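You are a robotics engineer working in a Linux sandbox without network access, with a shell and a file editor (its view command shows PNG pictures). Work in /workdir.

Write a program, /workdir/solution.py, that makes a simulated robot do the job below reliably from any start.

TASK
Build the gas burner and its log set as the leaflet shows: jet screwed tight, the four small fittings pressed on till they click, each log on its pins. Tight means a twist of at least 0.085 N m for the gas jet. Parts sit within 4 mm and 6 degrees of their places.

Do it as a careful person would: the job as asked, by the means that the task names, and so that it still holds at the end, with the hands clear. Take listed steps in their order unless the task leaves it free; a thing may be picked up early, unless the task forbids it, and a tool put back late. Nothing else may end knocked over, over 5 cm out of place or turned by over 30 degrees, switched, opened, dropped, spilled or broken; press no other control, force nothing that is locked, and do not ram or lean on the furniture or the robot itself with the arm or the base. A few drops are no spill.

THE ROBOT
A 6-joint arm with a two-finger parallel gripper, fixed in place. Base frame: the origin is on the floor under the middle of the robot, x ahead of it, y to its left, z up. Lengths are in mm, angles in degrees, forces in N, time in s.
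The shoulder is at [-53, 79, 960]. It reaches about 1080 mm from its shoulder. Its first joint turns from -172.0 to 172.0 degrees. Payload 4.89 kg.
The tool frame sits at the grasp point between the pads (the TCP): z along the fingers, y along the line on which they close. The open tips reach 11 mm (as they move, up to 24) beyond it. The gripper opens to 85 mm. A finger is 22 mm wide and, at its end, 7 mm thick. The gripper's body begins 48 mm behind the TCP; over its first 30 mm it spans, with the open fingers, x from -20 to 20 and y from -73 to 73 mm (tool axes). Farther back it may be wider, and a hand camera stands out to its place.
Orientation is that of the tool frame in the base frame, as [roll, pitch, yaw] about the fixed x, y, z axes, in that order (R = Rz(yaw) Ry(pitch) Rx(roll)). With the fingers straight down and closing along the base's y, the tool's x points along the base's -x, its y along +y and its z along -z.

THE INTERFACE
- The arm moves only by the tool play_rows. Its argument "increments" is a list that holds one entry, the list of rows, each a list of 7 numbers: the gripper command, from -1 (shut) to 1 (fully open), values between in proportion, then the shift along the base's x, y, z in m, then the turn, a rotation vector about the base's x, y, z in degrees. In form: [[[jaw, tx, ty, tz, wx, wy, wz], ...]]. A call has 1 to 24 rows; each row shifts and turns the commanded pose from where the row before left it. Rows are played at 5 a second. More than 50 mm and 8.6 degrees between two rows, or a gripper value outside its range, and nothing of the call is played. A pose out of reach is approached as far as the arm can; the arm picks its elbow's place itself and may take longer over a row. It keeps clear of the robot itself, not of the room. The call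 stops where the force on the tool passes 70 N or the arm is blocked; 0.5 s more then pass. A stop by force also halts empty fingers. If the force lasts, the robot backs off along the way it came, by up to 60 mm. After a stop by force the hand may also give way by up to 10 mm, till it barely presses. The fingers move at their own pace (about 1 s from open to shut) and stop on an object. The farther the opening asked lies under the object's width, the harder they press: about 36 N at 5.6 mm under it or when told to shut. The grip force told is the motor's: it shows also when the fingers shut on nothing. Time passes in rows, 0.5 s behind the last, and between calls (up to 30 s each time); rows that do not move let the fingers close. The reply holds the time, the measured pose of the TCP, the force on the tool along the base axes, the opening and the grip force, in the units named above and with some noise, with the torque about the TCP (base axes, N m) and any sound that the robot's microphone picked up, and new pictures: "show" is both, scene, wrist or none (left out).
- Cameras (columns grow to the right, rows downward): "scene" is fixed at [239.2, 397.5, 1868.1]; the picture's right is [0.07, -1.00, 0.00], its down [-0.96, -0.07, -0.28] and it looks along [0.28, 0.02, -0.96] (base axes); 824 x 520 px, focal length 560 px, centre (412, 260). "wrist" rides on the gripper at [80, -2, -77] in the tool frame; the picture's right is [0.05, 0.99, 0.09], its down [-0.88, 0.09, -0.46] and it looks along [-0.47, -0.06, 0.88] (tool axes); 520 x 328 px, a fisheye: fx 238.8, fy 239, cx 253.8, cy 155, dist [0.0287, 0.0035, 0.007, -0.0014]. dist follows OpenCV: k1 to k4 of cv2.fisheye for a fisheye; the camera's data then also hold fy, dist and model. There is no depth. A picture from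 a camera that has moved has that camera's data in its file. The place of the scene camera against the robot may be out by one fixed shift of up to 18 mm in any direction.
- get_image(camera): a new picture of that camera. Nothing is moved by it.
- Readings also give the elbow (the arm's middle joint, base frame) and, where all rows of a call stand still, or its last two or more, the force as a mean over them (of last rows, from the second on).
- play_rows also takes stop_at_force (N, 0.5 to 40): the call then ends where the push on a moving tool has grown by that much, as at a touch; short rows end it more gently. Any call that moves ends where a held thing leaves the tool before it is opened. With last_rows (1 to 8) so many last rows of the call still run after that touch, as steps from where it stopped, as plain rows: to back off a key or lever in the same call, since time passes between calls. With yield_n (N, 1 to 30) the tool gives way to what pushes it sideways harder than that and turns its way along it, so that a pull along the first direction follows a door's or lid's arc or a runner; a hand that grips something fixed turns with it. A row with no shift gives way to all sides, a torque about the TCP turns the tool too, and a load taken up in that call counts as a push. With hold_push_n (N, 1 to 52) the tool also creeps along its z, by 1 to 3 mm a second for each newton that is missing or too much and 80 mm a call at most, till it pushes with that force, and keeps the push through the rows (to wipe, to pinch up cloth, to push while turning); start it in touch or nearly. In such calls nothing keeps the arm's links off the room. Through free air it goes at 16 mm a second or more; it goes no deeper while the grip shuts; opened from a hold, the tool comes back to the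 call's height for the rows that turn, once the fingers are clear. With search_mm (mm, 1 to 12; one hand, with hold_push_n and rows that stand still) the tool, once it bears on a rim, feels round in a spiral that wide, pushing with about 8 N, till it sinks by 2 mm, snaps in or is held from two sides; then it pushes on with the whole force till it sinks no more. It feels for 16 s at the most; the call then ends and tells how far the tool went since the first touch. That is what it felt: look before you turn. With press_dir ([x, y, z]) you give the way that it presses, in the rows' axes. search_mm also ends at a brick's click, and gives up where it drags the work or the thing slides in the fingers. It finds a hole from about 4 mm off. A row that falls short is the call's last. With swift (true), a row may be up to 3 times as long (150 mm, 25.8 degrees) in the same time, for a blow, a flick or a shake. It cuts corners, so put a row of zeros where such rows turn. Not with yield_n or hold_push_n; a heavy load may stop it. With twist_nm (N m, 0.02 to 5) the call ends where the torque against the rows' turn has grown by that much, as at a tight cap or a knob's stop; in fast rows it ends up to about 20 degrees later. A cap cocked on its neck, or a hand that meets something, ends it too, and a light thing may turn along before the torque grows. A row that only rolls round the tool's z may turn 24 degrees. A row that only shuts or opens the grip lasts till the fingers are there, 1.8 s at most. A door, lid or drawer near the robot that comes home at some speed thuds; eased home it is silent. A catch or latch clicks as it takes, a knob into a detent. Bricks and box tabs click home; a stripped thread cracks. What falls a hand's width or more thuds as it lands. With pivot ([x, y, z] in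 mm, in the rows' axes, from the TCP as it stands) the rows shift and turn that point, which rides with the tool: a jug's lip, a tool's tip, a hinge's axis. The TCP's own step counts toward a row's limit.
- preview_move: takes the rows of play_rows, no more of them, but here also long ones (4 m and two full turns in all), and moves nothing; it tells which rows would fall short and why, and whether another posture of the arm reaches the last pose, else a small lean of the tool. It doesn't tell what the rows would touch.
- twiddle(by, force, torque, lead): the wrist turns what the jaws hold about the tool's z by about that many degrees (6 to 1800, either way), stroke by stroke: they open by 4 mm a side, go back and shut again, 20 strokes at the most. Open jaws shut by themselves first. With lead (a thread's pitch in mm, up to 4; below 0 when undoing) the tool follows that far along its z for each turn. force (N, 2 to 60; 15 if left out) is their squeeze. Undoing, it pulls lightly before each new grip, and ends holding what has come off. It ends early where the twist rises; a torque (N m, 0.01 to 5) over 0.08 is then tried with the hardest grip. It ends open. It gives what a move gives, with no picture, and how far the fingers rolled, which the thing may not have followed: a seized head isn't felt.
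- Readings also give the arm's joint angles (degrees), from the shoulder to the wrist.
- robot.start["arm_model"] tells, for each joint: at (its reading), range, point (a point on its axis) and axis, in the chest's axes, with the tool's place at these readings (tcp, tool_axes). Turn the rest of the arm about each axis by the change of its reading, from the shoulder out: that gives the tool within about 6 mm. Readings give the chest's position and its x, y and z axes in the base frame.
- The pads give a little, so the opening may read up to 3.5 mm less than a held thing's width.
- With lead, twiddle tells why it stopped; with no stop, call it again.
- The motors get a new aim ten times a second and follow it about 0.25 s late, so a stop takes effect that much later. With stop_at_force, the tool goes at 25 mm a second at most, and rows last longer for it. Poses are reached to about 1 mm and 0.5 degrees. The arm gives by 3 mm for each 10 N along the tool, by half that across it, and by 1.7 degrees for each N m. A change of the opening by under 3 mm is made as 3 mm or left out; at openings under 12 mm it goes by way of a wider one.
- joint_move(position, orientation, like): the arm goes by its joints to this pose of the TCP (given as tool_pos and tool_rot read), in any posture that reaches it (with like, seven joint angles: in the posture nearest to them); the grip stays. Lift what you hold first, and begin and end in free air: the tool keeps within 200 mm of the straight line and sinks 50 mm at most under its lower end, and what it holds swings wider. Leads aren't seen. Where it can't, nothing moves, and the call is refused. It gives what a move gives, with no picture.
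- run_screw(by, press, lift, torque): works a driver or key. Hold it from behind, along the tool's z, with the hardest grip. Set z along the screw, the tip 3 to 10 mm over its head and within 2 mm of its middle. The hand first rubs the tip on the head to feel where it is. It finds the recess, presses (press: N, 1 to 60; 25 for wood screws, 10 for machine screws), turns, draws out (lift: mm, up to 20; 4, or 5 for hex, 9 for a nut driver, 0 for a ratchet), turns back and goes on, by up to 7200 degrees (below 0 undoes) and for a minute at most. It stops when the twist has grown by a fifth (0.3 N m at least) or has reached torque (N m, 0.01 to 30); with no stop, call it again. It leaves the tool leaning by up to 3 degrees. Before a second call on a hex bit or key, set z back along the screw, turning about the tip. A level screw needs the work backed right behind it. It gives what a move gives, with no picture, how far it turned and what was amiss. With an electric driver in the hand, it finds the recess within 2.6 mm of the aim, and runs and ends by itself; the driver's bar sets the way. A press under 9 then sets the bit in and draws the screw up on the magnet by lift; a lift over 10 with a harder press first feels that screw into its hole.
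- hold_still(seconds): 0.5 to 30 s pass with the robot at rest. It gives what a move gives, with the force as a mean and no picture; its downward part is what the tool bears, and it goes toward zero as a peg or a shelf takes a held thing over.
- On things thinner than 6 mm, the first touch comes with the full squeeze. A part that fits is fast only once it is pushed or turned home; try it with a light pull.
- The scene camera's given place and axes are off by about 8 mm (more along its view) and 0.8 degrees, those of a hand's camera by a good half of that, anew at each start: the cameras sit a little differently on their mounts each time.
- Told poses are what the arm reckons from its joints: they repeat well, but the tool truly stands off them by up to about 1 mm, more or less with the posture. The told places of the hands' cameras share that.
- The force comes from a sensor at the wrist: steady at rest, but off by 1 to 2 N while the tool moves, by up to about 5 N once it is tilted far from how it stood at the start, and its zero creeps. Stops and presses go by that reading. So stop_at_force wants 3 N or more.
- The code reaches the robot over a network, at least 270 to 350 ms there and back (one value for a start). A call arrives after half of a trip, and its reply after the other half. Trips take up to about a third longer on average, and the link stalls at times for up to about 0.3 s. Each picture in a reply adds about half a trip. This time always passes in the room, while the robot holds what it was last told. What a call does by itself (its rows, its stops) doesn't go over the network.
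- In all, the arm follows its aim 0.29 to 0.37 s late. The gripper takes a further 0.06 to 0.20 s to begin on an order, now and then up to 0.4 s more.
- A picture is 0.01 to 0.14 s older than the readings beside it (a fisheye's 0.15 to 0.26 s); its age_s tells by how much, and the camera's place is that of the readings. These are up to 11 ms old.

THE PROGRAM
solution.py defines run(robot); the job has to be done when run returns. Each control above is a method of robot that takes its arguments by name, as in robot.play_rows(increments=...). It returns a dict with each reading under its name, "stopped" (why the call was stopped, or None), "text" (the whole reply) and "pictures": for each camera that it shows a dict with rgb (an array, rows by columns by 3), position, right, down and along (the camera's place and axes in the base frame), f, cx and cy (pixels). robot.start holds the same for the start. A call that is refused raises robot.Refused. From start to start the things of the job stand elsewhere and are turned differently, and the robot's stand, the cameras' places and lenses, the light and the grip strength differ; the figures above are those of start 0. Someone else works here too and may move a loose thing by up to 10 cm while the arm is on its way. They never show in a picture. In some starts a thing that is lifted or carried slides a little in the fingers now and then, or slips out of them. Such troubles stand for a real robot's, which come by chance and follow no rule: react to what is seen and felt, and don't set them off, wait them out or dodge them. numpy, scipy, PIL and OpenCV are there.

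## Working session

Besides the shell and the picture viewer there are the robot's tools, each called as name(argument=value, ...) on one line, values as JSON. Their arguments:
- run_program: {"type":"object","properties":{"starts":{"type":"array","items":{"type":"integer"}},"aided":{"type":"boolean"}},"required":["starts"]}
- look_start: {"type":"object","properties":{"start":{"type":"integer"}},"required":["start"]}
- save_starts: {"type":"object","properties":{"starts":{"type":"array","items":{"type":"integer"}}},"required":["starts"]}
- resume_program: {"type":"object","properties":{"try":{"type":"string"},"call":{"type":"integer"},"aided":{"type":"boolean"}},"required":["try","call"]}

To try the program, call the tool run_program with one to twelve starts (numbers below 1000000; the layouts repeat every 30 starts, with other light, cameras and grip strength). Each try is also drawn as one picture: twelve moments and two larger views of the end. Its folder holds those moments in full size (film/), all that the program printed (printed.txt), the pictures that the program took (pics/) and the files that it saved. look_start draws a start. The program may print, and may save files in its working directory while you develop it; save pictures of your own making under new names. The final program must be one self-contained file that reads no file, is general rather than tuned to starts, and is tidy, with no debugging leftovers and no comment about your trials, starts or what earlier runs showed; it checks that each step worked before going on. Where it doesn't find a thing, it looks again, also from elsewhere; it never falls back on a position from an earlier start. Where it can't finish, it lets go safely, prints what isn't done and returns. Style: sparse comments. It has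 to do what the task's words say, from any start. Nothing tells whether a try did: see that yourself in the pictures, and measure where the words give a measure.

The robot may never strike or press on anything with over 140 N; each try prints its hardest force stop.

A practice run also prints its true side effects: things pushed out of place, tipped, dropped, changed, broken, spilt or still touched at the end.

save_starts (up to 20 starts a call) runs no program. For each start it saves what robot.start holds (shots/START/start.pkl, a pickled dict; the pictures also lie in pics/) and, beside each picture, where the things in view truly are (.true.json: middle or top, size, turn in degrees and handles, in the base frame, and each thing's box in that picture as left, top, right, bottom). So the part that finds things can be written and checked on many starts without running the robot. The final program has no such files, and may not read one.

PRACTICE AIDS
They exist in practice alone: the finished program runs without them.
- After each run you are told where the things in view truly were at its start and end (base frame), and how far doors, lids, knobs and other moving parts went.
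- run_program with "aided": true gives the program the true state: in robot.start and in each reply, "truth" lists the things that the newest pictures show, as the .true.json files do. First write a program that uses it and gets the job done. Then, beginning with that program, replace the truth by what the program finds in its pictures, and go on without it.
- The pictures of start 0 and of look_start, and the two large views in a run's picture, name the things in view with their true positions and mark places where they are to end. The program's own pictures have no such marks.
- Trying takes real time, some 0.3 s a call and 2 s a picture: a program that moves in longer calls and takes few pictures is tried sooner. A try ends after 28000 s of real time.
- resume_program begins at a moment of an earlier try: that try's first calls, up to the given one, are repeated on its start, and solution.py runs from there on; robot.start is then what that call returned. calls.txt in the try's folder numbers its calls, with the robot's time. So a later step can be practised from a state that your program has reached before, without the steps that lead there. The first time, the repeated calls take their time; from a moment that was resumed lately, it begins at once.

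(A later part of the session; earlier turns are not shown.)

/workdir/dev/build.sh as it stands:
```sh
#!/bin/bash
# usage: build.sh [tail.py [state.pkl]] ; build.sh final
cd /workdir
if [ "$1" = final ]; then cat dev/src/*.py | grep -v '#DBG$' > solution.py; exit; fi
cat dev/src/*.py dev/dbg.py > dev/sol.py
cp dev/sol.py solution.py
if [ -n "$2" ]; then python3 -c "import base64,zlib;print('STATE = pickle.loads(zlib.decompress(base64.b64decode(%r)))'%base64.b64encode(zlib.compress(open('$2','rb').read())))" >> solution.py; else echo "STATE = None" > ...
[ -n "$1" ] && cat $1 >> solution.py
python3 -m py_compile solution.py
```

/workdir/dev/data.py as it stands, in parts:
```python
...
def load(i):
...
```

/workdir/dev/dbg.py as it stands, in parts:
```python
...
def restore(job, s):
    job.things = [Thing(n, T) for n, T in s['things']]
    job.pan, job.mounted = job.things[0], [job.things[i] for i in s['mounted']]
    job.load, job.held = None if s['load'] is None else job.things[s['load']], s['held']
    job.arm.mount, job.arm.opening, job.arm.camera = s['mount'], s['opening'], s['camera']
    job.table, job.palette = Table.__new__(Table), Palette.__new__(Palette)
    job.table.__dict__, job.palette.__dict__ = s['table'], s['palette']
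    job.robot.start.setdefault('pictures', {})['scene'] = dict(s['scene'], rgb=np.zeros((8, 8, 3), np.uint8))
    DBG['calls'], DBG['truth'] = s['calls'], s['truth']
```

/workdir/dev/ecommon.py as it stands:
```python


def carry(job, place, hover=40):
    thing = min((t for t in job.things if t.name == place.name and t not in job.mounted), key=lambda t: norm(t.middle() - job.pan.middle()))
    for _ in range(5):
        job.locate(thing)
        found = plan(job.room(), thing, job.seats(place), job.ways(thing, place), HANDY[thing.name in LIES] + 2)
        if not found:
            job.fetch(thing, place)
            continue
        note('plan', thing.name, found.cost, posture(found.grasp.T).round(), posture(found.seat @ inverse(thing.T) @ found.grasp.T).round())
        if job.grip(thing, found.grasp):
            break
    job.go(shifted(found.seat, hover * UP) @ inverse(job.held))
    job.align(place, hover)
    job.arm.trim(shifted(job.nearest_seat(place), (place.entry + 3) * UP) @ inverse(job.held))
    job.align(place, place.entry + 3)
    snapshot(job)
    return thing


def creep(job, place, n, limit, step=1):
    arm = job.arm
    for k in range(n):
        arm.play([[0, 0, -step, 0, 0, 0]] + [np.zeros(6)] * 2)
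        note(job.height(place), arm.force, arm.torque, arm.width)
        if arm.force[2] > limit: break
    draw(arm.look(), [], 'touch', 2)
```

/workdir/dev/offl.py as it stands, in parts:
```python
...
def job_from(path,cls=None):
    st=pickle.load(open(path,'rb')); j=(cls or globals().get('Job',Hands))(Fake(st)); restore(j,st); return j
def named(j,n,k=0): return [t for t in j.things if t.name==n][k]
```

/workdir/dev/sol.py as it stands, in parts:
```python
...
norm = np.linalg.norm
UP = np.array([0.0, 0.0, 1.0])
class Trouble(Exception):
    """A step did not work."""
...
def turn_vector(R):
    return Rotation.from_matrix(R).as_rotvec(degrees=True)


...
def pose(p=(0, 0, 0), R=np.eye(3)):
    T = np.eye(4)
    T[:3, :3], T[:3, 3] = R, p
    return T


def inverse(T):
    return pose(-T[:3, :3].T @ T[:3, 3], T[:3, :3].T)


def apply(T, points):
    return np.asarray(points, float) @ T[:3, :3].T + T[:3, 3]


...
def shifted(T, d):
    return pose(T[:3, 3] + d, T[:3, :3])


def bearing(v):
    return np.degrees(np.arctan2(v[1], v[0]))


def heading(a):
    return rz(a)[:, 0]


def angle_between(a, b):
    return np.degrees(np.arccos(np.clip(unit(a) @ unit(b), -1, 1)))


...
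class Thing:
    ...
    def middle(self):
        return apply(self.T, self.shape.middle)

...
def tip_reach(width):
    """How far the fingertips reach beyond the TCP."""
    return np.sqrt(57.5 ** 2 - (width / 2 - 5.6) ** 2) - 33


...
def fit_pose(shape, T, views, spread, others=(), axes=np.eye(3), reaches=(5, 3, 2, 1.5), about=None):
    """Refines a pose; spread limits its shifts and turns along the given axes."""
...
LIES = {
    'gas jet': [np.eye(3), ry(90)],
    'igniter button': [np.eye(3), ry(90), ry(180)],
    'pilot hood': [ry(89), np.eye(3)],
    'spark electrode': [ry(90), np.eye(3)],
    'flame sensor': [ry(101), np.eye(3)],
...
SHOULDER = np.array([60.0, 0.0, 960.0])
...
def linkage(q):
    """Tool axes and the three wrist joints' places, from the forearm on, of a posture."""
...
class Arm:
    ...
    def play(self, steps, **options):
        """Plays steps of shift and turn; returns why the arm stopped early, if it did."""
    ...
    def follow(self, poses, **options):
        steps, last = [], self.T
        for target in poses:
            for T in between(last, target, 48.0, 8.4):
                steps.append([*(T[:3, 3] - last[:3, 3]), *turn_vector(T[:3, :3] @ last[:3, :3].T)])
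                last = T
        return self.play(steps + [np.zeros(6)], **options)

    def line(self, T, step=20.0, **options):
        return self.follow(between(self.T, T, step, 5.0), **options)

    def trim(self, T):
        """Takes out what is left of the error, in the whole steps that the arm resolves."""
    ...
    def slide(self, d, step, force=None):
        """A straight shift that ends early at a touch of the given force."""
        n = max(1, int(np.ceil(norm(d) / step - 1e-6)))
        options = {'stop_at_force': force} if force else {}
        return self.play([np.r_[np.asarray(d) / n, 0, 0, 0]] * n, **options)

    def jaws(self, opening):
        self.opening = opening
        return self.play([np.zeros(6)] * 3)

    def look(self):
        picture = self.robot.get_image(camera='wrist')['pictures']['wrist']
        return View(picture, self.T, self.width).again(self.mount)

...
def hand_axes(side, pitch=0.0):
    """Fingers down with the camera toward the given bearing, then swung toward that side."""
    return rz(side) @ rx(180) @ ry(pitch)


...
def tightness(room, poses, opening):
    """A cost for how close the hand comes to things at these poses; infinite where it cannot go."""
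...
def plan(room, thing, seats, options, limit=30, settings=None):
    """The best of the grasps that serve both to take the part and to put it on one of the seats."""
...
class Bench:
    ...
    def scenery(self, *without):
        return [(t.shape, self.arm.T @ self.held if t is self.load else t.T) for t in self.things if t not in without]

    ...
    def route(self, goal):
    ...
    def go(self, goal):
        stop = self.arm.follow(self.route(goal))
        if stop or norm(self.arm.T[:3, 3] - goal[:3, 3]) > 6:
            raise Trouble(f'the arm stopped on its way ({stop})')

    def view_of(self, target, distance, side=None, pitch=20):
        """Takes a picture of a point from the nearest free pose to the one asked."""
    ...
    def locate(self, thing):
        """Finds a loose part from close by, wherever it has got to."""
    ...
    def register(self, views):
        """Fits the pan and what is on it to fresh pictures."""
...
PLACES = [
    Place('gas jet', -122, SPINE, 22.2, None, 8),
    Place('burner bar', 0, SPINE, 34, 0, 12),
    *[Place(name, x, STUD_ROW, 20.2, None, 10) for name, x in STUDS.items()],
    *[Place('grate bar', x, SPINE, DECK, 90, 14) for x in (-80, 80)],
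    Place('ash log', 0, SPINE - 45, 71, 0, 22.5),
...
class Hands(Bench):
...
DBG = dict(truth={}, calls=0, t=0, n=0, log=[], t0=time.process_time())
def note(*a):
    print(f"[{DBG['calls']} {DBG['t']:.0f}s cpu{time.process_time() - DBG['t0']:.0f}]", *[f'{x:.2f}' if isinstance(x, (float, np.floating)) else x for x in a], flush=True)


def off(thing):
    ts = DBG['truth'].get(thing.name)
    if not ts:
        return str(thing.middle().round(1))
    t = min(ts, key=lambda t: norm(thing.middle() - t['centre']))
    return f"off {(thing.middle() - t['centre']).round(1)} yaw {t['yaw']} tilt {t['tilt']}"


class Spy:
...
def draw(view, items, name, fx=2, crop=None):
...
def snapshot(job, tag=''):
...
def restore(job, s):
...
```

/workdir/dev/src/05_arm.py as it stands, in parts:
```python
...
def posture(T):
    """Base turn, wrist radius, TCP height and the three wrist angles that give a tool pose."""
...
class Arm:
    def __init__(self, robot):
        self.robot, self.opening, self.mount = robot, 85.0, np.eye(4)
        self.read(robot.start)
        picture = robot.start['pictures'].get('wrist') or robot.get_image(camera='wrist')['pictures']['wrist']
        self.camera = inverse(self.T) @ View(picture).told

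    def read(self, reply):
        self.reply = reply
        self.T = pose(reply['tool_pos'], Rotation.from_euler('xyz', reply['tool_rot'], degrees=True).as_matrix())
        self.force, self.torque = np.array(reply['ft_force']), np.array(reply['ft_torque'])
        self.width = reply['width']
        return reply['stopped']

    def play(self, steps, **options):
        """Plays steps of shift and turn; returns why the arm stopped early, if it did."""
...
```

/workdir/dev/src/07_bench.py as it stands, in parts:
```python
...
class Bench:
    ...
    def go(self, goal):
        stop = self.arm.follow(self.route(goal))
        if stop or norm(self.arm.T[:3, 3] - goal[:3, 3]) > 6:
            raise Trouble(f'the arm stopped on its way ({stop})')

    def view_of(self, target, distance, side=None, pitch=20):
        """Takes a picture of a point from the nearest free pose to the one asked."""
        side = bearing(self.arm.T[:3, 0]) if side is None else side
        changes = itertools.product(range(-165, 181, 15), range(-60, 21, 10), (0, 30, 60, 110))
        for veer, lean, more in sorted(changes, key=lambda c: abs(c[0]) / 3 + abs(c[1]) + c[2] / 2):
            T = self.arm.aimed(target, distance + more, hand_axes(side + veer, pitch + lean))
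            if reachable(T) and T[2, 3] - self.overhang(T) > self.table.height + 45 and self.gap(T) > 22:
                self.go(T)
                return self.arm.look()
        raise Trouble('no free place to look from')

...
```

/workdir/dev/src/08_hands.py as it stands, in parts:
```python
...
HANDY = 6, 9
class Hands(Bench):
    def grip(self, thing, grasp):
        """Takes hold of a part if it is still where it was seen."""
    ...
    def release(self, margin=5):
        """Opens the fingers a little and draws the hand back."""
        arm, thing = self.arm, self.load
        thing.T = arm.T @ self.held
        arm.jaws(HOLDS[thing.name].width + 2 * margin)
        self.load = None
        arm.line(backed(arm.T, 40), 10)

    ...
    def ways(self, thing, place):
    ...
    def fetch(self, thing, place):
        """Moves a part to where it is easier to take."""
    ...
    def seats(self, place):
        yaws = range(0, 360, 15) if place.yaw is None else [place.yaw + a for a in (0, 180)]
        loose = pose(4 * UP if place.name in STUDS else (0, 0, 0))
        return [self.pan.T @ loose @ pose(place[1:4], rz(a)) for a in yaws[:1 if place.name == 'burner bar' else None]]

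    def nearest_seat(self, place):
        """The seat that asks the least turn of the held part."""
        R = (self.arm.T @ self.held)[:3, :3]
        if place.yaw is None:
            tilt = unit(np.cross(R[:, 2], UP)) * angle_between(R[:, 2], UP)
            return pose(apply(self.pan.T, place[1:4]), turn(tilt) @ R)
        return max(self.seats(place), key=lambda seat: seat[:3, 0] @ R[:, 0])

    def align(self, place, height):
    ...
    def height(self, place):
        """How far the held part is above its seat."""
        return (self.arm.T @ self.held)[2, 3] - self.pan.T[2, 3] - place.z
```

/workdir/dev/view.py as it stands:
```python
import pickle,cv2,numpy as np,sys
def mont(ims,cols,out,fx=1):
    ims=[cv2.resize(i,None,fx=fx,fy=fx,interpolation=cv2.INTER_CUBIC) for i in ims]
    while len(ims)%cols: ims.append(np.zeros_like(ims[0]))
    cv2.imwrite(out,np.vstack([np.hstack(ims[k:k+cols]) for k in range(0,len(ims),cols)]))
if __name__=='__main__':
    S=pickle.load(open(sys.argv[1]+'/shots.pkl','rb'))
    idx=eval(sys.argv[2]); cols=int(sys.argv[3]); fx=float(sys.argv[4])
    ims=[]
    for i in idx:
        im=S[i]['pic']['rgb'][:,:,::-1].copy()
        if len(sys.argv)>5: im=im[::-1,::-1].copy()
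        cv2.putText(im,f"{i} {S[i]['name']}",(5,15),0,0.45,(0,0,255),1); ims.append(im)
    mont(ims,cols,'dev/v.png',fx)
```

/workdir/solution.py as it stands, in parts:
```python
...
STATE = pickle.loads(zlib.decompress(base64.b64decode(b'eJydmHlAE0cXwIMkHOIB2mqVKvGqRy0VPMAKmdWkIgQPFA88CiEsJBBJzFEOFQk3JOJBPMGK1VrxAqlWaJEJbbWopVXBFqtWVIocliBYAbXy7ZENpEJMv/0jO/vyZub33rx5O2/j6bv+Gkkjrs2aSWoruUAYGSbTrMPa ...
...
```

```bash
cd /workdir; cat > dev/e1.py <<'E'
def run(robot):
    job = Hands(Spy(robot)); arm = job.arm
    restore(job, STATE)
    place = PLACES[5]
    top = apply(job.pan.T, (place.x, place.y, place.z + 21.2))
    arm.jaws(0)
    note(arm.width, tip_reach(0))
    T = pose(top + (tip_reach(0) + 6) * UP, hand_axes(bearing(arm.T[:3, 0])))
    arm.line(T); arm.trim(T)
    draw(arm.look(), [], 'over', 2)
    for k in range(32):
        arm.play([[0, 0, -1, 0, 0, 0]] + [np.zeros(6)] * 2)
        note(arm.T[2, 3] - tip_reach(0) - top[2], arm.force, arm.torque, arm.width, [x for x in arm.reply if 'sound' in x or 'hear' in x])
        if 'click' in arm.reply['text']: note(arm.reply['text'])
        if arm.force[2] > 56: break
    draw(arm.look(), [], 'pressed', 2)
    arm.slide(30 * UP, 5)
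    snapshot(job)
E
cat dev/ecommon.py dev/e1.py > dev/tail.py; dev/build.sh dev/tail.py runs/020_start0/s0171.pkl
```

```text
(no output)
```

resume_program(try="020_start0", call=171, aided=true)

```text
start 0: the program ran to its end; ended at 503 s after 37 calls; force stops 0; side effects: none; picture: runs/021_start0/film.png
truly, at the start (base frame, mm): burner bar middle [358.0, 583.0, 753.0], turned 38.0 degrees; grate bar middle [644.0, 172.0, 777.0], turned -55.0 degrees; grate bar middle [684.0, 84.0, 777.0], turned 147.0 degrees; oak log middle [347.0, 880.0, 763.0], turned 57.0 degrees; ash log middle [300.0, 670.0, 763.0], turned -119.0 degrees; birch log middle [758.0, 82.0, 750.0], turned -135.0 degrees; charred log middle [733.0, 479.0, 750.0], turned 140.0 degrees; birch log middle [863.0, 312.0, 750.0], turned -46.0 degrees; gas jet middle [510.0, 183.0, 748.0], turned 144.0 degrees; pilot hood middle [882.0, 36.0, 747.0], turned 69.0 degrees; spark electrode middle [790.0, 294.0, 747.0], turned -168.0 degrees; flame sensor middle [486.0, 270.0, 745.0], turned -173.0 degrees; igniter button middle [564.0, 219.0, 749.0], turned -146.0 degrees; wooden rest middle [341.0, 561.0, 742.0], turned -49.0 degrees; burner pan middle [541.0, 431.0, 763.0], turned -52.0 degrees
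truly, at the end (base frame, mm): burner bar middle [553.0, 444.0, 783.0], turned -52.0 degrees; grate bar middle [644.0, 172.0, 777.0], turned -55.0 degrees; grate bar middle [684.0, 84.0, 777.0], turned 147.0 degrees; oak log middle [347.0, 880.0, 763.0], turned 57.0 degrees; ash log middle [300.0, 670.0, 763.0], turned -119.0 degrees; birch log middle [758.0, 82.0, 750.0], turned -135.0 degrees; charred log middle [733.0, 479.0, 750.0], turned 140.0 degrees; birch log middle [863.0, 312.0, 750.0], turned -46.0 degrees; pilot hood middle [882.0, 36.0, 747.0], turned 69.0 degrees; spark electrode middle [790.0, 294.0, 747.0], turned -168.0 degrees; flame sensor middle [486.0, 270.0, 745.0], turned -173.0 degrees; igniter button middle [540.0, 291.0, 769.0], turned -100.0 degrees; burner pan middle [541.0, 431.0, 763.0], turned -52.0 degrees; wooden rest middle [341.0, 561.0, 742.0], turned -49.0 degrees
[172 449s cpu0] 0.00 24.23
[175 452s cpu0] 4.88 [ 0.1 -0.2  0.2] [0.03 0.03 0.  ] 0.00 []
[176 454s cpu0] 4.08 [-0.1 -0.5  0.2] [0.07 0.01 0.  ] 0.00 []
[177 456s cpu0] 2.88 [ 0.3 -0.7  0.5] [0.09 0.04 0.01] 0.00 []
[178 457s cpu0] 1.98 [ 0.1 -0.7  0.3] [0.1  0.02 0.01] 0.00 []
[179 459s cpu0] 0.88 [-0.4 -0.4  0.2] [ 0.04 -0.05  0.  ] 0.00 []
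[180 460s cpu0] -0.12 [ 0.  -0.7  0.6] [0.07 0.   0.  ] 0.00 []
[181 462s cpu0] -0.22 [-0.1 -0.5  2.7] [ 0.06 -0.01 -0.01] 0.00 []
[182 463s cpu0] -0.22 [-0.4 -0.7  5.3] [0.07 0.01 0.  ] 0.00 []
[183 465s cpu0] -0.32 [-0.8 -0.5  7.6] [ 0.03  0.02 -0.01] 0.00 []
[184 466s cpu0] -0.32 [ 0.2 -0.9  9.7] [ 0.07  0.   -0.01] 0.00 []
[185 468s cpu0] -0.32 [-1.8 -1.4 12.5] [0.04 0.07 0.  ] 0.00 []
[186 470s cpu0] -0.32 [-0.7 -1.3 14.6] [0.04 0.03 0.  ] 0.00 []
[187 471s cpu0] -0.42 [-1.2 -1.4 17. ] [0.03 0.04 0.  ] 0.00 []
[188 473s cpu0] -0.42 [-1.8 -1.7 19.5] [0.03 0.07 0.  ] 0.00 []
[189 474s cpu0] -0.42 [-2.6 -1.9 21.8] [0.04 0.07 0.01] 0.00 []
[190 476s cpu0] -0.52 [-2.9 -2.1 24.1] [0.04 0.11 0.01] 0.00 []
[191 478s cpu0]    > play_rows None {'heard': 'snap'} [-4.4, -3.0, 25.7] 0.00
[191 478s cpu0] -1.42 [-4.4 -3.  25.7] [-0.06  0.16  0.  ] 0.00 ['heard']
[192 479s cpu0] -1.42 [-6.2 -2.3 27.9] [-0.06  0.22  0.01] 0.00 []
[193 481s cpu0] -1.52 [-6.9 -2.6 30.5] [-0.05  0.22  0.  ] 0.00 []
[194 482s cpu0] -1.52 [-7.6 -2.8 32.8] [-0.05  0.22  0.  ] 0.00 []
[195 484s cpu0] -1.52 [-8.4 -2.9 35.4] [-0.07  0.23  0.  ] 0.00 []
[196 486s cpu0] -1.52 [-9.  -3.4 37.6] [-0.04  0.23  0.01] 0.00 []
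[197 487s cpu0] -1.52 [-9.5 -3.4 40. ] [-0.06  0.27  0.  ] 0.00 []
[198 489s cpu0] -1.62 [-10.   -3.7  42.6] [-0.06  0.29  0.01] 0.00 []
[199 490s cpu0] -1.62 [-10.5  -3.8  45.2] [-0.08  0.32  0.  ] 0.00 []
[200 492s cpu0] -1.62 [-8.4 -3.8 46.9] [-0.06  0.32  0.01] 0.00 []
[201 494s cpu0] -1.62 [-11.7  -4.1  49.8] [-0.08  0.34  0.01] 0.00 []
[202 495s cpu0] -1.62 [-9.9 -4.3 51.7] [-0.04  0.29  0.01] 0.00 []
[203 497s cpu0] -1.62 [-12.8  -4.7  54.9] [-0.06  0.37  0.01] 0.00 []
[204 498s cpu0] -1.62 [-12.9  -4.8  54.8] [-0.05  0.35  0.01] 0.00 []
[205 500s cpu0] -1.62 [-10.8  -4.7  56.6] [-0.05  0.36  0.01] 0.00 []
[207 503s cpu0] snapshot
```

```bash
cd /workdir; for r in 014 015 016 017 018; do echo == $r; awk '/^def run/{p=1} p' runs/${r}_start0/solution.py | cut -c1-200; done; cut -c1-250 runs/015_start0/printed.txt | tail -22; cut -c1-200 runs/016_start0/printed.txt | head -40
```

```text
== 014
def run(robot):
    job = Hands(Spy(robot)); arm = job.arm
    restore(job, STATE)
    place = PLACES[0]
    jet = [t for t in job.things if t.name == 'gas jet'][0]
    grasp, seat = plan(job.room(), jet, [(s, 0) for s in job.seats(place)], [g for g in grasps(jet, job.table.height) if g.T[2, 2] < -0.999])
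    note(posture(grasp.T), grasp.cost)
    assert job.grip(jet, grasp)
    job.go(shifted(seat, 14 * UP) @ inverse(job.held))
    job.align(place, 11)
    snapshot(job)
    for k in range(14):
        arm.play([[0, 0, -1, 0, 0, 0]] + [np.zeros(6)] * 2)
        note(job.height(place), arm.force, arm.torque, arm.width)
        if arm.force[2] > 5: break
    draw(arm.look(), [], 'touch', 2)
    snapshot(job)
    for k in range(3):
        r = job.robot.twiddle(by=360, force=15, torque=0.12, lead=1.0)
        arm.read(r); arm.opening = arm.width
        note(r['text'], job.height(place))
        draw(arm.look(), [], 'tw', 2)
    snapshot(job)
== 015
def run(robot):
    job = Hands(Spy(robot)); arm = job.arm
    restore(job, STATE)
    place = PLACES[0]
    jet = [t for t in job.things if t.name == 'gas jet'][0]
    job.fetch(jet, place)
    job.locate(jet)
    _, grasp, seat = plan(job.room(), jet, job.seats(place), job.ways(jet, place))
    note(posture(grasp.T), grasp.cost)
    assert job.grip(jet, grasp)
    job.go(shifted(seat, 14 * UP) @ inverse(job.held))
    job.align(place, 11)
    snapshot(job)
    for k in range(14):
        arm.play([[0, 0, -1, 0, 0, 0]] + [np.zeros(6)] * 2)
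        note(job.height(place), arm.force, arm.torque, arm.width)
        if arm.force[2] > 5: break
    draw(arm.look(), [], 'touch', 2)
    snapshot(job)
    for k in range(3):
        r = job.robot.twiddle(by=360, force=15, torque=0.12, lead=1.0)
        arm.read(r); arm.opening = arm.width
        note(r['text'], job.height(place))
        draw(arm.look(), [], 'tw', 2)
    snapshot(job)
== 016
def run(robot):
    job = Hands(Spy(robot)); arm = job.arm
    restore(job, STATE)
    arm.jaws(0)
    note(arm.width, arm.torque)
    for k in range(24):
        arm.play([[0, 0, 0, 0, 0, -1]] + [np.zeros(6)] * 2)
        note(k, arm.reply['tool_rot'], arm.torque, arm.force, arm.width)
== 017
def run(robot):
    job = Hands(Spy(robot)); arm = job.arm
    restore(job, STATE)
    job.load.T = pose(apply(job.pan.T, PLACES[0][1:4]), (arm.T @ job.held)[:3, :3])
    job.mounted.append(job.load); job.load = None
    arm.line(backed(arm.T, 40))
    thing = carry(job, PLACES[1])
    creep(job, PLACES[1], 30, 6)
    job.release(); job.mounted.append(thing)
    draw(arm.look(), [(thing.shape, thing.T)], 'after')
    snapshot(job)
    thing = carry(job, PLACES[2])
    creep(job, PLACES[2], 30, 50)
    snapshot(job)
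== 018
def run(robot):
    job = Hands(Spy(robot)); arm = job.arm
    restore(job, STATE)
    job.load.T = pose(apply(job.pan.T, PLACES[0][1:4]), (arm.T @ job.held)[:3, :3])
    job.mounted.append(job.load); job.load = None
    arm.line(backed(arm.T, 40))
    thing = carry(job, PLACES[1])
    creep(job, PLACES[1], 30, 6)
    job.release(); job.mounted.append(thing)
    draw(arm.look(), [(thing.shape, thing.T)], 'after')
    snapshot(job)
    thing = carry(job, PLACES[2])
    creep(job, PLACES[2], 30, 50)
    snapshot(job)
elbow: [264.1, 183.0, 1285.1]
chest position: [0.1, 0.1, 959.9]
chest axes: [[1.0, 0.0, 0.0], [0.0, 1.0, 0.0], [0.0, 0.0, 1.0]]
fingers rolled: 360.0
strokes: 4 2.34
[82 287s cpu8]    > twiddle the twist at the wrist rose to the torque asked for {'fingers rolled': 331.0, 'strokes': 5} [0.2, -0.5, 0.0] 28.20
[82 287s cpu8] time_s: 287.0
tool_pos: [480.6, 538.7, 788.0]
tool_rot: [179.4, -1.3, -134.1]
ft_force: [0.2, -0.5, 0.0]
mean force: [0.31, -0.51, -0.04]
ft_torque: [0.08, 0.05, -0.01]
width: 28.2
gripper_force: 0.0
joint angles: [40.5, 40.3, 0.0, 89.7, 128.7, 89.5, -5.3]
elbow: [264.0, 184.1, 1283.9]
chest position: [0.1, 0.1, 959.9]
chest axes: [[1.0, 0.0, 0.0], [0.0, 1.0, 0.0], [0.0, 0.0, 1.0]]
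fingers rolled: 331.0
strokes: 5
stopped: the twist at the wrist rose to the torque asked for 1.84
[83 287s cpu8] snapshot 
[84 289s cpu0] 17.90 [ 0.02  0.02 -0.01]
[85 290s cpu0] 0 [179.5, -1.2, -135.1] [0.03 0.02 0.11] [ 0.3 -0.1  0.4] 17.90
[86 292s cpu0] 1 [179.5, -1.2, -135.9] [ 0.01 -0.02  0.11] [-0.1 -0.1  0.4] 17.90
[87 294s cpu0] 2 [179.5, -1.1, -136.9] [ 0.02 -0.01  0.14] [ 0.  -0.1  0.4] 17.90
[88 295s cpu0] 3 [179.6, -1.1, -138.0] [-0.03 -0.02  0.13] [-0.1  0.1  0.4] 17.90
[89 297s cpu0] 4 [179.6, -1.0, -138.8] [0.   0.02 0.12] [ 0.1 -0.1  0. ] 17.90
[90 298s cpu0] 5 [179.6, -1.0, -140.2] [-0.01 -0.02  0.13] [-0.2  0.1  0.3] 17.90
[91 300s cpu0] 6 [179.6, -1.0, -140.9] [ 0.   -0.05  0.13] [-0.5  0.   0. ] 17.90
[92 302s cpu0] 7 [179.4, -1.2, -142.0] [ 0.07 -0.01  0.13] [-0.2 -0.5  0. ] 17.90
[93 303s cpu0] 8 [179.5, -1.2, -142.9] [0.07 0.01 0.16] [ 0.  -0.6 -0.2] 17.90
[94 305s cpu0] 9 [179.6, -1.1, -143.7] [0.   0.   0.29] [ 0.1 -0.1  0. ] 17.90
[95 306s cpu0] 10 [179.6, -1.1, -144.6] [-0.02  0.02  0.36] [ 0.1  0.1 -0.3] 18.20
[96 308s cpu0] 11 [179.6, -1.1, -145.3] [-0.05  0.02  0.39] [ 0.2  0.3 -0.3] 18.20
[97 310s cpu0] 12 [179.6, -1.1, -146.5] [-0.05  0.01  0.51] [0.5 0.  0.3] 18.90
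[98 311s cpu0] 13 [179.5, -1.0, -147.2] [0.05 0.02 0.47] [ 0.1 -0.1  0.3] 18.90
[99 313s cpu0] 14 [179.4, -0.9, -148.7] [0.   0.04 0.43] [ 0.5  0.  -0.2] 18.90
[100 314s cpu0] 15 [179.2, -1.3, -149.5] [-0.06 -0.04  0.42] [0.2 0.3 0.1] 19.20
[101 316s cpu0] 16 [179.3, -1.2, -150.5] [ 0.05 -0.03  0.44] [ 0.1 -0.3  0.1] 19.20
[102 317s cpu0] 17 [179.3, -1.2, -151.5] [-0.04 -0.08  0.42] [-0.2  0.4  0.3] 19.20
[103 319s cpu0] 18 [179.3, -1.1, -152.5] [-0.05  0.    0.37] [0.  0.2 0.1] 19.50
[104 321s cpu0] 19 [179.4, -1.1, -153.5] [-0.05  0.02  0.4 ] [0.3 0.1 0.8] 19.50
[105 322s cpu0] 20 [179.3, -1.0, -154.5] [-0.01  0.04  0.38] [0.4 0.  0.2] 19.50
[106 324s cpu0] 21 [179.3, -0.9, -155.4] [0.   0.04 0.33] [ 0.4 -0.1  0.6] 19.80
[107 325s cpu0] 22 [179.3, -0.9, -156.6] [0.01 0.05 0.35] [ 0.5 -0.2  0.6] 19.80
[108 327s cpu0] 23 [179.2, -1.3, -157.6] [-0.08 -0.01  0.35] [0.3 0.  0.9] 19.80
```

```bash
cd /workdir; cat dev/offl.py dev/data.py dev/t_plan.py dev/t_find.py dev/mj.py
```

```text
import sys; sys.path.insert(0,'dev')
from sol import *
import json,glob
class Fake:
    Refused=Exception
    def __init__(s,st):
        T=st['tool']; cam=T@st['camera']
        s.start=dict(tool_pos=T[:3,3],tool_rot=Rotation.from_matrix(T[:3,:3]).as_euler('xyz',degrees=True),ft_force=[0,0,0],ft_torque=[0,0,0],width=st['width'],stopped=None,
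          pictures=dict(wrist=dict(rgb=np.zeros((8,8,3),np.uint8),position=cam[:3,3],right=cam[:3,0],down=cam[:3,1],along=cam[:3,2],f=239,cx=0,cy=0)))
def job_from(path,cls=None):
    st=pickle.load(open(path,'rb')); j=(cls or globals().get('Job',Hands))(Fake(st)); restore(j,st); return j
def named(j,n,k=0): return [t for t in j.things if t.name==n][k]
import sys; sys.path.insert(0,'dev')
from sol import *
import pickle,glob,os
def truth_things(truth):
    seen={}
    for t in truth:
        if 'centre' in t: seen[(t['name'],)+tuple(np.round(np.array(t['centre'])/8))]=t
    out=[]
    for t in seen.values():
        if any(o['name']==t['name'] and norm(np.array(o['centre'])-t['centre'])<5 for o in out): continue
        out.append(t)
    return out
def to_thing(t):
    n=t['name']; c=np.array(t['centre'],float)
    if n not in SHAPES: return None
    R=rz(t['yaw']+(90 if n in('grate bar','wooden rest') else 180 if n=='pilot hood' and t['tilt']>60 else 0))
    if t['tilt']>60: R=R@ry(t['tilt'])
    th=Thing(n,pose(c-R@SHAPES[n].middle,R)); th.truth=t
    return th
def load(i):
    d=pickle.load(open(glob.glob(f'runs/0??_start{i}/survey.pkl')[0],'rb'))
    views=[View(*w) for w in d['wrist']]
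    tr=truth_things(d['truth'])
    f=f'dev/cache/mount{i}.npy'
    things=[x for x in map(to_thing,tr) if x]
    if os.path.exists(f): mount=np.load(f)
    else:
        sol=[Solid(s.tone,apply(t.T,s.points)) for t in things if t.name in('burner pan','oak log','ash log','birch log','charred log','grate bar') for s in t.shape.solids]
        x,ag=fit_outline(lambda y,v:(v.told@twist(y),np.eye(4)),[4,4,4,.8,.8,.8],Shape(*sol),views,reaches=(7,5,4,3,2,1.5))
        mount=twist(x); os.makedirs('dev/cache',exist_ok=True); np.save(f,mount); print(i,x.round(2),round(ag,2))
    table=[t for t in tr if t['name']=='oak log'][0]['foot_top_z'][0]
    return dict(views=views,things=things,mount=mount,table=table,truth=tr,scene=d['scene'])
def calibrated(i):
    d=load(i)
    for v in d['views']: v.T=v.told@d['mount']
    return d
if __name__=='__main__':
    for i in range(30):
        d=load(i)
        names=[t['name'] for t in d['truth']]
        if len(names)!=16: print(i,len(names),[n for n in list(SHAPES)+['wooden rest'] if n not in names])
    print([t for t in d['truth'] if t['name'] in('leaflet','wooden rest')])
from data import *
import time
def seats_for(name,pan,k=0):
    if name in LIES:
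        p=(-122,SPINE,22.2) if name=='gas jet' else (STUDS[name],STUD_ROW,20.2)
        return [(pan@pose(p,rz(a)),0) for a in range(0,360,15)]
    s={'burner bar':[(0,SPINE,34,0)],'grate bar':[(-80,SPINE,16,90),(80,SPINE,16,90)],'ash log':[(0,-27.5,71,0)],'oak log':[(0,62.5,71,0)],
       'birch log':[(-79,SPINE,105.2,115),(79,SPINE,105.2,65)],'charred log':[(0,SPINE,105.2,90)]}[name][k]
    return [(pan@pose(s[:3],rz(s[3]+f)),0) for f in ((0,) if name=='burner bar' else (0,180))]
ORDER=['gas jet','burner bar','pilot hood','spark electrode','flame sensor','igniter button','grate bar','grate bar','ash log','oak log','birch log','birch log','charred log']
def world(i):
    f=f'dev/cache/world{i}.pkl'
    if os.path.exists(f):
        table,th=pickle.load(open(f,'rb')); return table,[Thing(n,T) for n,T in th]
    d=calibrated(i); pan=[t for t in d['things'] if t.name=='burner pan'][0]
    pal=Palette(pan.T,d['views']); table=Table(pan.T,d['views'],pal)
    things=[t for t in d['things'] if t.name!='leaflet']+[find_leaflet(pan,d['views'],pal,table)[0]]
    for t in things:
        if t.name=='burner bar': t.T=pose(t.T[:3,3],rz(t.truth['yaw']))
    pickle.dump((table,[(t.name,t.T) for t in things]),open(f,'wb')); return world(i)
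if __name__=='__main__':
  for i in eval(sys.argv[1]):
    table,things=world(i); pan=[t for t in things if t.name=='burner pan'][0]; t0=time.time(); o=f'{i}:'; done=[]
    for n in ORDER:
        t=[x for x in things if x.name==n and x not in done][0]
        G=grasps(t,table.height)
        if n=='gas jet': G=[g for g in G if g.T[2,2]<-0.999]
        r=plan(Room(table,things),t,S:=seats_for(n,pan.T,sum(x.name==n for x in done)),G)
        if r is None:
            G=grasps(t,table.height,(0,10,-10,20,-20,30,-30,38,-38)); room=Room(table,things)
            g=next((g for g in G if tightness(room,[g.T,backed(g.T,25),backed(g.T,60)],g.opening)<np.inf),None)
            o+=f' {n[:5]} FETCH({norm((t.middle()-SHOULDER)[:2]):.0f},{"NONE" if g is None else round(g.cost,1)})'; t.T=S[0][0]
        else:
            g,seat=r; E=seat@inverse(t.T)@g.T
            if n in LIES and n not in('gas jet','igniter button') or g.cost>0: o+=f" {n[:5]} {angle_between(g.T[:3,2],-UP):.0f}{'^' if g.T[2,0]>0 else 'v'}/{angle_between(E[:3,2],-UP):.0f} c{g.cost:.1f}"
            t.T=seat
        done.append(t)
    print(o,f'{time.time()-t0:.0f}s',flush=True)
from data import *
import time
ORDER=['leaflet','oak log','ash log','burner bar','grate bar','grate bar','birch log','birch log','charred log','igniter button','flame sensor','pilot hood','spark electrode','gas jet','wooden rest']
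for i in eval(sys.argv[1]):
    d=calibrated(i); t0=time.time()
    pan=[t for t in d['things'] if t.name=='burner pan'][0]
    pal=Palette(pan.T,d['views']); known=[pan]; table=Table(pan.T,d['views'],pal); o=f'{i}: {np.round(cv2.minAreaRect(table.area)[1])}'
    for n in ORDER:
        t,w=find(n,d['views'],pal,d['table'],table.area,known) if n!='leaflet' else find_leaflet(pan,d['views'],pal,table)
        tr=[x for x in d['things'] if x.name==n]
        if t is None: o+=f' {n[:5]} NONE'; continue
        known.append(t)
        if not tr: o+=f' {n[:5]} {w:.2f}?'; continue
        x=min(tr,key=lambda x:norm(x.middle()-t.middle()))
        e=norm((x.middle()-t.middle())[:2]); ax=2 if n in LIES else 0
        a=angle_between(x.T[:3,ax],t.T[:3,ax]); a=min(a,180-a) if n not in LIES and n not in('burner bar','leaflet') else a
        o+=f' {n[:5]} {w:.2f}'+(f' [{e:.0f}mm {a:.0f}deg]' if e>2.5 or a>(8 if n in LIES else 2) else '')
    print(o,round(time.time()-t0),flush=True)
import sys,glob,cv2; sys.path.insert(0,'dev')
from view import mont
fs=[f for p in sys.argv[3:] for f in sorted(glob.glob(p))]
ims=[]
for f in fs:
    im=cv2.imread(f); cv2.putText(im,f.split('/')[-1],(5,25),0,0.8,(0,0,255),2); ims.append(im)
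mont(ims,int(sys.argv[1]),'dev/v.png',float(sys.argv[2]))
```

```bash
cd /workdir; python3 - <<'E'
import re
p='dev/src/05_arm.py'; s=open(p).read()
s=s.replace("""        self.robot, self.opening, self.mount = robot, 85.0, np.eye(4)
""","""        self.robot, self.opening, self.mount, self.heard = robot, 85.0, np.eye(4), ''
""")
s=s.replace("""        self.width = reply['width']
        return reply['stopped']
""","""        self.width = reply['width']
        self.heard += str(reply.get('heard', ''))
        return reply['stopped']
""")
open(p,'w').write(s)
E
cat > dev/src/09_job.py <<'E'
# ---------------------------------------------------------------- the job

# The fingers' opening, and the height on a fitting at which their tips bear when they press it on.
PRESS = {'pilot hood': (0, 36), 'spark electrode': (5, 28.6), 'flame sensor': (0, 44), 'igniter button': (0, 21.2)}


class Job(Hands):
    def take(self, place):
        """Gets a part into the hand in a way that suits its place; returns the seat to make for."""
        thing = min((t for t in self.things if t.name == place.name and t not in self.mounted),
                    key=lambda t: norm(t.middle() - self.pan.middle()))
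        for _ in range(6):
            self.locate(thing)
            found = plan(self.room(), thing, self.seats(place), self.ways(thing, place), HANDY[thing.name in LIES] + 2)
            if not found:
                self.fetch(thing, place)
                continue
            note('plan', thing.name, found.cost, posture(found.grasp.T).round(), posture(found.seat @ inverse(thing.T) @ found.grasp.T).round())  #DBG
            if self.grip(thing, found.grasp):
                return found.seat
        raise Trouble(f'the {thing.name} could not be taken')

    def lower(self, place):
        """Feels the held part down onto its pins."""
        arm = self.arm
        for _ in range(4):
            self.align(place, place.entry + 3)
            arm.slide(-(self.height(place) + 3) * UP, 1.5, 5)
            note('lowered', self.height(place), arm.force, arm.torque)  #DBG
            if self.height(place) < (5.5 if place.name == 'gas jet' else 2.5):
                return
            arm.slide((place.entry + 3 - self.height(place)) * UP, 3)
        raise Trouble(f'the {place.name} does not go onto its place')

    def screw(self):
        arm = self.arm
        for _ in range(3):
            stop = arm.read(self.robot.twiddle(by=1500, force=15, torque=0.12, lead=1))
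            arm.jaws(0)
            slack = arm.torque[2]
            for _ in range(20):
                arm.play([(0, 0, 0, 0, 0, -1.5), np.zeros(6), np.zeros(6)])
                note('twist', arm.torque[2] - slack)  #DBG
                if arm.torque[2] - slack > 0.17:
                    return
        raise Trouble('the gas jet does not come tight')

    def press(self, thing):
        """Presses a fitting down with the fingertips till it clicks."""
        arm, (opening, height) = self.arm, PRESS[thing.name]
        top = apply(thing.T, (0, 0, height))
        arm.jaws(opening)
        side, room = bearing(arm.T[:3, 0]), self.room(thing)
        poses = [pose(top + tip_reach(opening) * UP, hand_axes(side + a)) for a in range(-180, 180, 15)]
        T = min(poses, key=lambda T: tightness(room, [T], opening) + angle_between(T[:3, 0], heading(side)) / 90)
        self.go(shifted(T, 25 * UP))
        arm.trim(shifted(T, 15 * UP))
        arm.slide(-19 * UP, 2, 5)
        note('touched', arm.T[:3, 3] - T[:3, 3], arm.force)  #DBG
        for _ in range(10):
            if 'snap' in arm.heard or arm.force[2] > 52:
                break
            arm.play([(0, 0, -1.5, 0, 0, 0)] * 2 + [np.zeros(6)])
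            note('pressing', arm.T[:3, 3] - T[:3, 3], arm.force)  #DBG
        arm.slide((25 + arm.force[2] / 2.4) * UP, 6)
        if 'snap' not in arm.heard:
            raise Trouble(f'the {thing.name} does not click')

    def mount(self, place):
        arm = self.arm
        seat = self.take(place)
        thing, arm.heard = self.load, ''
        self.go(shifted(seat, (place.entry + 28) * UP) @ inverse(self.held))
        self.align(place, place.entry + 28)
        arm.trim(shifted(self.nearest_seat(place), (place.entry + 3) * UP) @ inverse(self.held))
        snapshot(self)  #DBG
        self.lower(place)
        if place.name == 'gas jet':
            self.screw()
        seat = self.nearest_seat(place)
        self.release()
        thing.T = pose(apply(self.pan.T, place[1:4]), seat[:3, :3])
        self.mounted.append(thing)
        if place.name in PRESS:
            self.press(thing)
        view = self.view_of(thing.middle(), 170 + 0.5 * thing.shape.radius)
        self.register([view])
        T, agree = fit_pose(thing.shape, thing.T, [view], (2, 2, 2, 1, 1, 1), self.scenery(thing))
        note('check', thing.name, apply(inverse(thing.T) @ T, thing.shape.middle) - thing.shape.middle, turn_vector(thing.T[:3, :3].T @ T[:3, :3]), agree, off(thing))  #DBG
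        draw(view, [(thing.shape, T)], 'check')  #DBG
        snapshot(self)  #DBG


E
cat > dev/e1.py <<'E'
def run(robot):
    job = Job(Spy(robot)); arm = job.arm
    restore(job, STATE)
    for place in PLACES[2:5] + PLACES[6:]:
        job.mount(place)
E
tail -c 200 dev/src/08_hands.py | od -c | tail -3; dev/build.sh dev/e1.py runs/021_start0/s0207.pkl
```

```text
0000260   p   a   n   .   T   [   2   ,       3   ]       -       p   l
0000300   a   c   e   .   z  \n  \n  \n
0000310
```

resume_program(try="021_start0", call=207, aided=true)

```text
start 0: the program crashed; ended at 506 s after 1 calls; force stops 0; side effects: none; picture: runs/022_start0/film.png
truly, at the start (base frame, mm): burner bar middle [358.0, 583.0, 753.0], turned 38.0 degrees; grate bar middle [644.0, 172.0, 777.0], turned -55.0 degrees; grate bar middle [684.0, 84.0, 777.0], turned 147.0 degrees; oak log middle [347.0, 880.0, 763.0], turned 57.0 degrees; ash log middle [300.0, 670.0, 763.0], turned -119.0 degrees; birch log middle [758.0, 82.0, 750.0], turned -135.0 degrees; charred log middle [733.0, 479.0, 750.0], turned 140.0 degrees; birch log middle [863.0, 312.0, 750.0], turned -46.0 degrees; gas jet middle [510.0, 183.0, 748.0], turned 144.0 degrees; pilot hood middle [882.0, 36.0, 747.0], turned 69.0 degrees; spark electrode middle [790.0, 294.0, 747.0], turned -168.0 degrees; flame sensor middle [486.0, 270.0, 745.0], turned -173.0 degrees; igniter button middle [564.0, 219.0, 749.0], turned -146.0 degrees; wooden rest middle [341.0, 561.0, 742.0], turned -49.0 degrees; burner pan middle [541.0, 431.0, 763.0], turned -52.0 degrees
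truly, at the end (base frame, mm): burner bar middle [553.0, 444.0, 783.0], turned -52.0 degrees; grate bar middle [644.0, 172.0, 777.0], turned -55.0 degrees; grate bar middle [684.0, 84.0, 777.0], turned 147.0 degrees; oak log middle [347.0, 880.0, 763.0], turned 57.0 degrees; ash log middle [300.0, 670.0, 763.0], turned -119.0 degrees; birch log middle [758.0, 82.0, 750.0], turned -135.0 degrees; charred log middle [733.0, 479.0, 750.0], turned 140.0 degrees; birch log middle [863.0, 312.0, 750.0], turned -46.0 degrees; pilot hood middle [882.0, 36.0, 747.0], turned 69.0 degrees; spark electrode middle [790.0, 294.0, 747.0], turned -168.0 degrees; flame sensor middle [486.0, 270.0, 745.0], turned -173.0 degrees; igniter button middle [540.0, 291.0, 769.0], turned -100.0 degrees
Traceback (most recent call last):
  File "solution.py", line 1495, in run
    job.mount(place)
    ~~~~~~~~~^^^^^^^
  File "solution.py", line 1391, in mount
    seat = self.take(place)
  File "solution.py", line 1333, in take
    self.locate(thing)
    ~~~~~~~~~~~^^^^^^^
  File "solution.py", line 1135, in locate
    views = [self.view_of(place, 160 + 0.5 * thing.shape.radius)]
             ~~~~~~~~~~~~^^^^^^^^^^^^^^^^^^^^^^^^^^^^^^^^^^^^^^^
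  File "solution.py", line 1077, in view_of
    self.go(T)
    ~~~~~~~^^^
  File "solution.py", line 1068, in go
    raise Trouble(f'the arm stopped on its way ({stop})')
<run_path>.Trouble: the arm stopped on its way (None)
```

```bash
cd /workdir; cat runs/022_start0/printed.txt | head; tail -3 runs/022_start0/calls.txt; cat > dev/t.py <<'E'
from offl import *
j=job_from('runs/021_start0/s0207.pkl')
t=named(j,'pilot hood')
print(posture(j.arm.T))
def go(goal):
    path=j.route(goal)
    print(posture(goal), len(path))
    for T in path: print(posture(T), norm(linkage(posture(T))[1][0]-SHOULDER))
    raise SystemExit
j.go=go
j.locate(t)
E
python3 dev/t.py
```

```text
Traceback (most recent call last):
  File "solution.py", line 1495, in run
    job.mount(place)
    ~~~~~~~~~^^^^^^^
  File "solution.py", line 1391, in mount
    seat = self.take(place)
206 499.9 s play_rows
207 500.3 s get_image
208 506.1 s play_rows
[ 17.33 445.06 808.8   -0.03  89.78  54.73]
[-11.25 792.18 813.75 -15.33  76.99  39.39] 21
[ 17.33 445.06 830.67  -0.03  89.78  54.73] 459.1110950295291
[ 17.33 445.06 852.53  -0.03  89.78  54.73] 464.96317596558407
[ 17.33 445.06 852.53  -0.03  89.78  54.73] 464.96317596558407
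[ 15.42 468.2  852.68  -1.05  88.93  53.71] 487.67402322652026
[ 13.52 491.34 852.83  -2.07  88.07  52.68] 510.3948916367003
[ 11.61 514.48 852.98  -3.09  87.22  51.66] 533.1231489775639
[  9.71 537.63 853.13  -4.11  86.37  50.64] 555.8567167868752
[  7.8  560.77 853.28  -5.13  85.52  49.62] 578.5939641243476
[  5.9  583.91 853.43  -6.15  84.66  48.59] 601.3336248219907
[  3.99 607.05 853.58  -7.17  83.81  47.57] 624.0747322815947
[  2.09 630.19 853.73  -8.19  82.96  46.55] 646.8165675329602
[  0.18 653.33 853.88  -9.21  82.11  45.53] 669.5586174207004
[ -1.72 676.48 854.03 -10.23  81.25  44.51] 692.3005406049834
[ -3.63 699.62 854.18 -11.25  80.4   43.48] 715.0421396478025
[ -5.53 722.76 854.33 -12.27  79.55  42.46] 737.7833378815506
[ -7.44 745.9  854.48 -13.29  78.7   41.44] 760.524160068384
[ -9.34 769.04 854.63 -14.31  77.85  40.42] 783.2647160896877
[-11.25 792.18 854.78 -15.33  76.99  39.39] 806.005187077473
[-11.25 792.18 854.78 -15.33  76.99  39.39] 806.005187077473
[-11.25 792.18 834.27 -15.33  76.99  39.39] 802.47596337932
[-11.25 792.18 813.75 -15.33  76.99  39.39] 799.4577077046008
```

```bash
cd /workdir; python3 - <<'E'
p='dev/src/07_bench.py'; s=open(p).read()
s=s.replace("""        stop = self.arm.follow(self.route(goal))
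        if stop or norm(self.arm.T[:3, 3] - goal[:3, 3]) > 6:
""","""        arm = self.arm
        stop = arm.follow(self.route(goal))
        if not stop and norm(arm.T[:3, 3] - goal[:3, 3]) > 2:
            note('late', arm.T[:3, 3] - goal[:3, 3], posture(goal))  #DBG
            stop = arm.play([np.zeros(6)] * 3)
            note('late', arm.T[:3, 3] - goal[:3, 3])  #DBG
        if stop or norm(arm.T[:3, 3] - goal[:3, 3]) > 10:
""")
open(p,'w').write(s)
E
cat > dev/e1.py <<'E'
def run(robot):
    job = Job(Spy(robot)); arm = job.arm
    restore(job, STATE)
    try:
        for place in PLACES[2:5] + PLACES[6:]:
            job.mount(place)
    finally:
        snapshot(job)
E
dev/build.sh dev/e1.py runs/021_start0/s0207.pkl
```

```text
(no output)
```

resume_program(try="021_start0", call=207, aided=true)

```text
start 0: the program crashed; ended at 508 s after 2 calls; force stops 0; side effects: none; picture: runs/023_start0/film.png
truly, at the start (base frame, mm): burner bar middle [358.0, 583.0, 753.0], turned 38.0 degrees; grate bar middle [644.0, 172.0, 777.0], turned -55.0 degrees; grate bar middle [684.0, 84.0, 777.0], turned 147.0 degrees; oak log middle [347.0, 880.0, 763.0], turned 57.0 degrees; ash log middle [300.0, 670.0, 763.0], turned -119.0 degrees; birch log middle [758.0, 82.0, 750.0], turned -135.0 degrees; charred log middle [733.0, 479.0, 750.0], turned 140.0 degrees; birch log middle [863.0, 312.0, 750.0], turned -46.0 degrees; gas jet middle [510.0, 183.0, 748.0], turned 144.0 degrees; pilot hood middle [882.0, 36.0, 747.0], turned 69.0 degrees; spark electrode middle [790.0, 294.0, 747.0], turned -168.0 degrees; flame sensor middle [486.0, 270.0, 745.0], turned -173.0 degrees; igniter button middle [564.0, 219.0, 749.0], turned -146.0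 degrees; wooden rest middle [341.0, 561.0, 742.0], turned -49.0 degrees; burner pan middle [541.0, 431.0, 763.0], turned -52.0 degrees
truly, at the end (base frame, mm): burner bar middle [553.0, 444.0, 783.0], turned -52.0 degrees; grate bar middle [644.0, 172.0, 777.0], turned -55.0 degrees; grate bar middle [684.0, 84.0, 777.0], turned 147.0 degrees; oak log middle [347.0, 880.0, 763.0], turned 57.0 degrees; ash log middle [300.0, 670.0, 763.0], turned -119.0 degrees; birch log middle [758.0, 82.0, 750.0], turned -135.0 degrees; charred log middle [733.0, 479.0, 750.0], turned 140.0 degrees; birch log middle [863.0, 312.0, 750.0], turned -46.0 degrees; pilot hood middle [882.0, 36.0, 747.0], turned 69.0 degrees; spark electrode middle [790.0, 294.0, 747.0], turned -168.0 degrees; flame sensor middle [486.0, 270.0, 745.0], turned -173.0 degrees; igniter button middle [540.0, 291.0, 769.0], turned -100.0 degrees
[208 506s cpu0] late [ -0.5   -0.17 -23.95] [-11.25 792.18 813.75 -15.33  76.99  39.39]
[209 508s cpu0] late [ -0.6   -0.07 -23.85]
[209 508s cpu0] snapshot 
Traceback (most recent call last):
  File "solution.py", line 1501, in run
    job.mount(place)
    ~~~~~~~~~^^^^^^^
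  File "solution.py", line 1396, in mount
    seat = self.take(place)
  File "solution.py", line 1338, in take
    self.locate(thing)
    ~~~~~~~~~~~^^^^^^^
  File "solution.py", line 1140, in locate
    views = [self.view_of(place, 160 + 0.5 * thing.shape.radius)]
             ~~~~~~~~~~~~^^^^^^^^^^^^^^^^^^^^^^^^^^^^^^^^^^^^^^^
  File "solution.py", line 1082, in view_of
    self.go(T)
    ~~~~~~~^^^
  File "solution.py", line 1073, in go
    raise Trouble(f'the arm stopped on its way ({stop})')
<run_path>.Trouble: the arm stopped on its way (None)
```

```bash
cd /workdir; python3 - <<'E'
p='dev/src/07_bench.py'; s=open(p).read()
a=s.index("        arm = self.arm\n        stop = arm.follow(self.route(goal))"); b=s.index("    def view_of")
s=s[:a]+"""        arm = self.arm
        for _ in range(2):
            stop = arm.follow(self.route(goal))
            if stop:
                break
            if norm(arm.T[:3, 3] - goal[:3, 3]) < 6:
                return
            note('short', arm.T[:3, 3] - goal[:3, 3], posture(goal))  #DBG
        raise Trouble(f'the arm stopped on its way ({stop})')

"""+s[b:]
open(p,'w').write(s)
p='dev/dbg.py'; s=open(p).read()
s=s.replace("DBG['calls'], DBG['truth'] = s['calls'], s['truth']","DBG['calls'], DBG['truth'] = DBG['calls'] + s['calls'] + s.get('skew', 0), s['truth']")
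open(p,'w').write(s)
import pickle
s=pickle.load(open('runs/021_start0/s0207.pkl','rb')); s['skew']=1; pickle.dump(s,open('runs/021_start0/s0208.pkl','wb'))
E
tail -2 runs/021_start0/calls.txt
dev/build.sh dev/e1.py runs/021_start0/s0208.pkl
```

```text
207 500.3 s get_image
208 502.6 s play_rows
```

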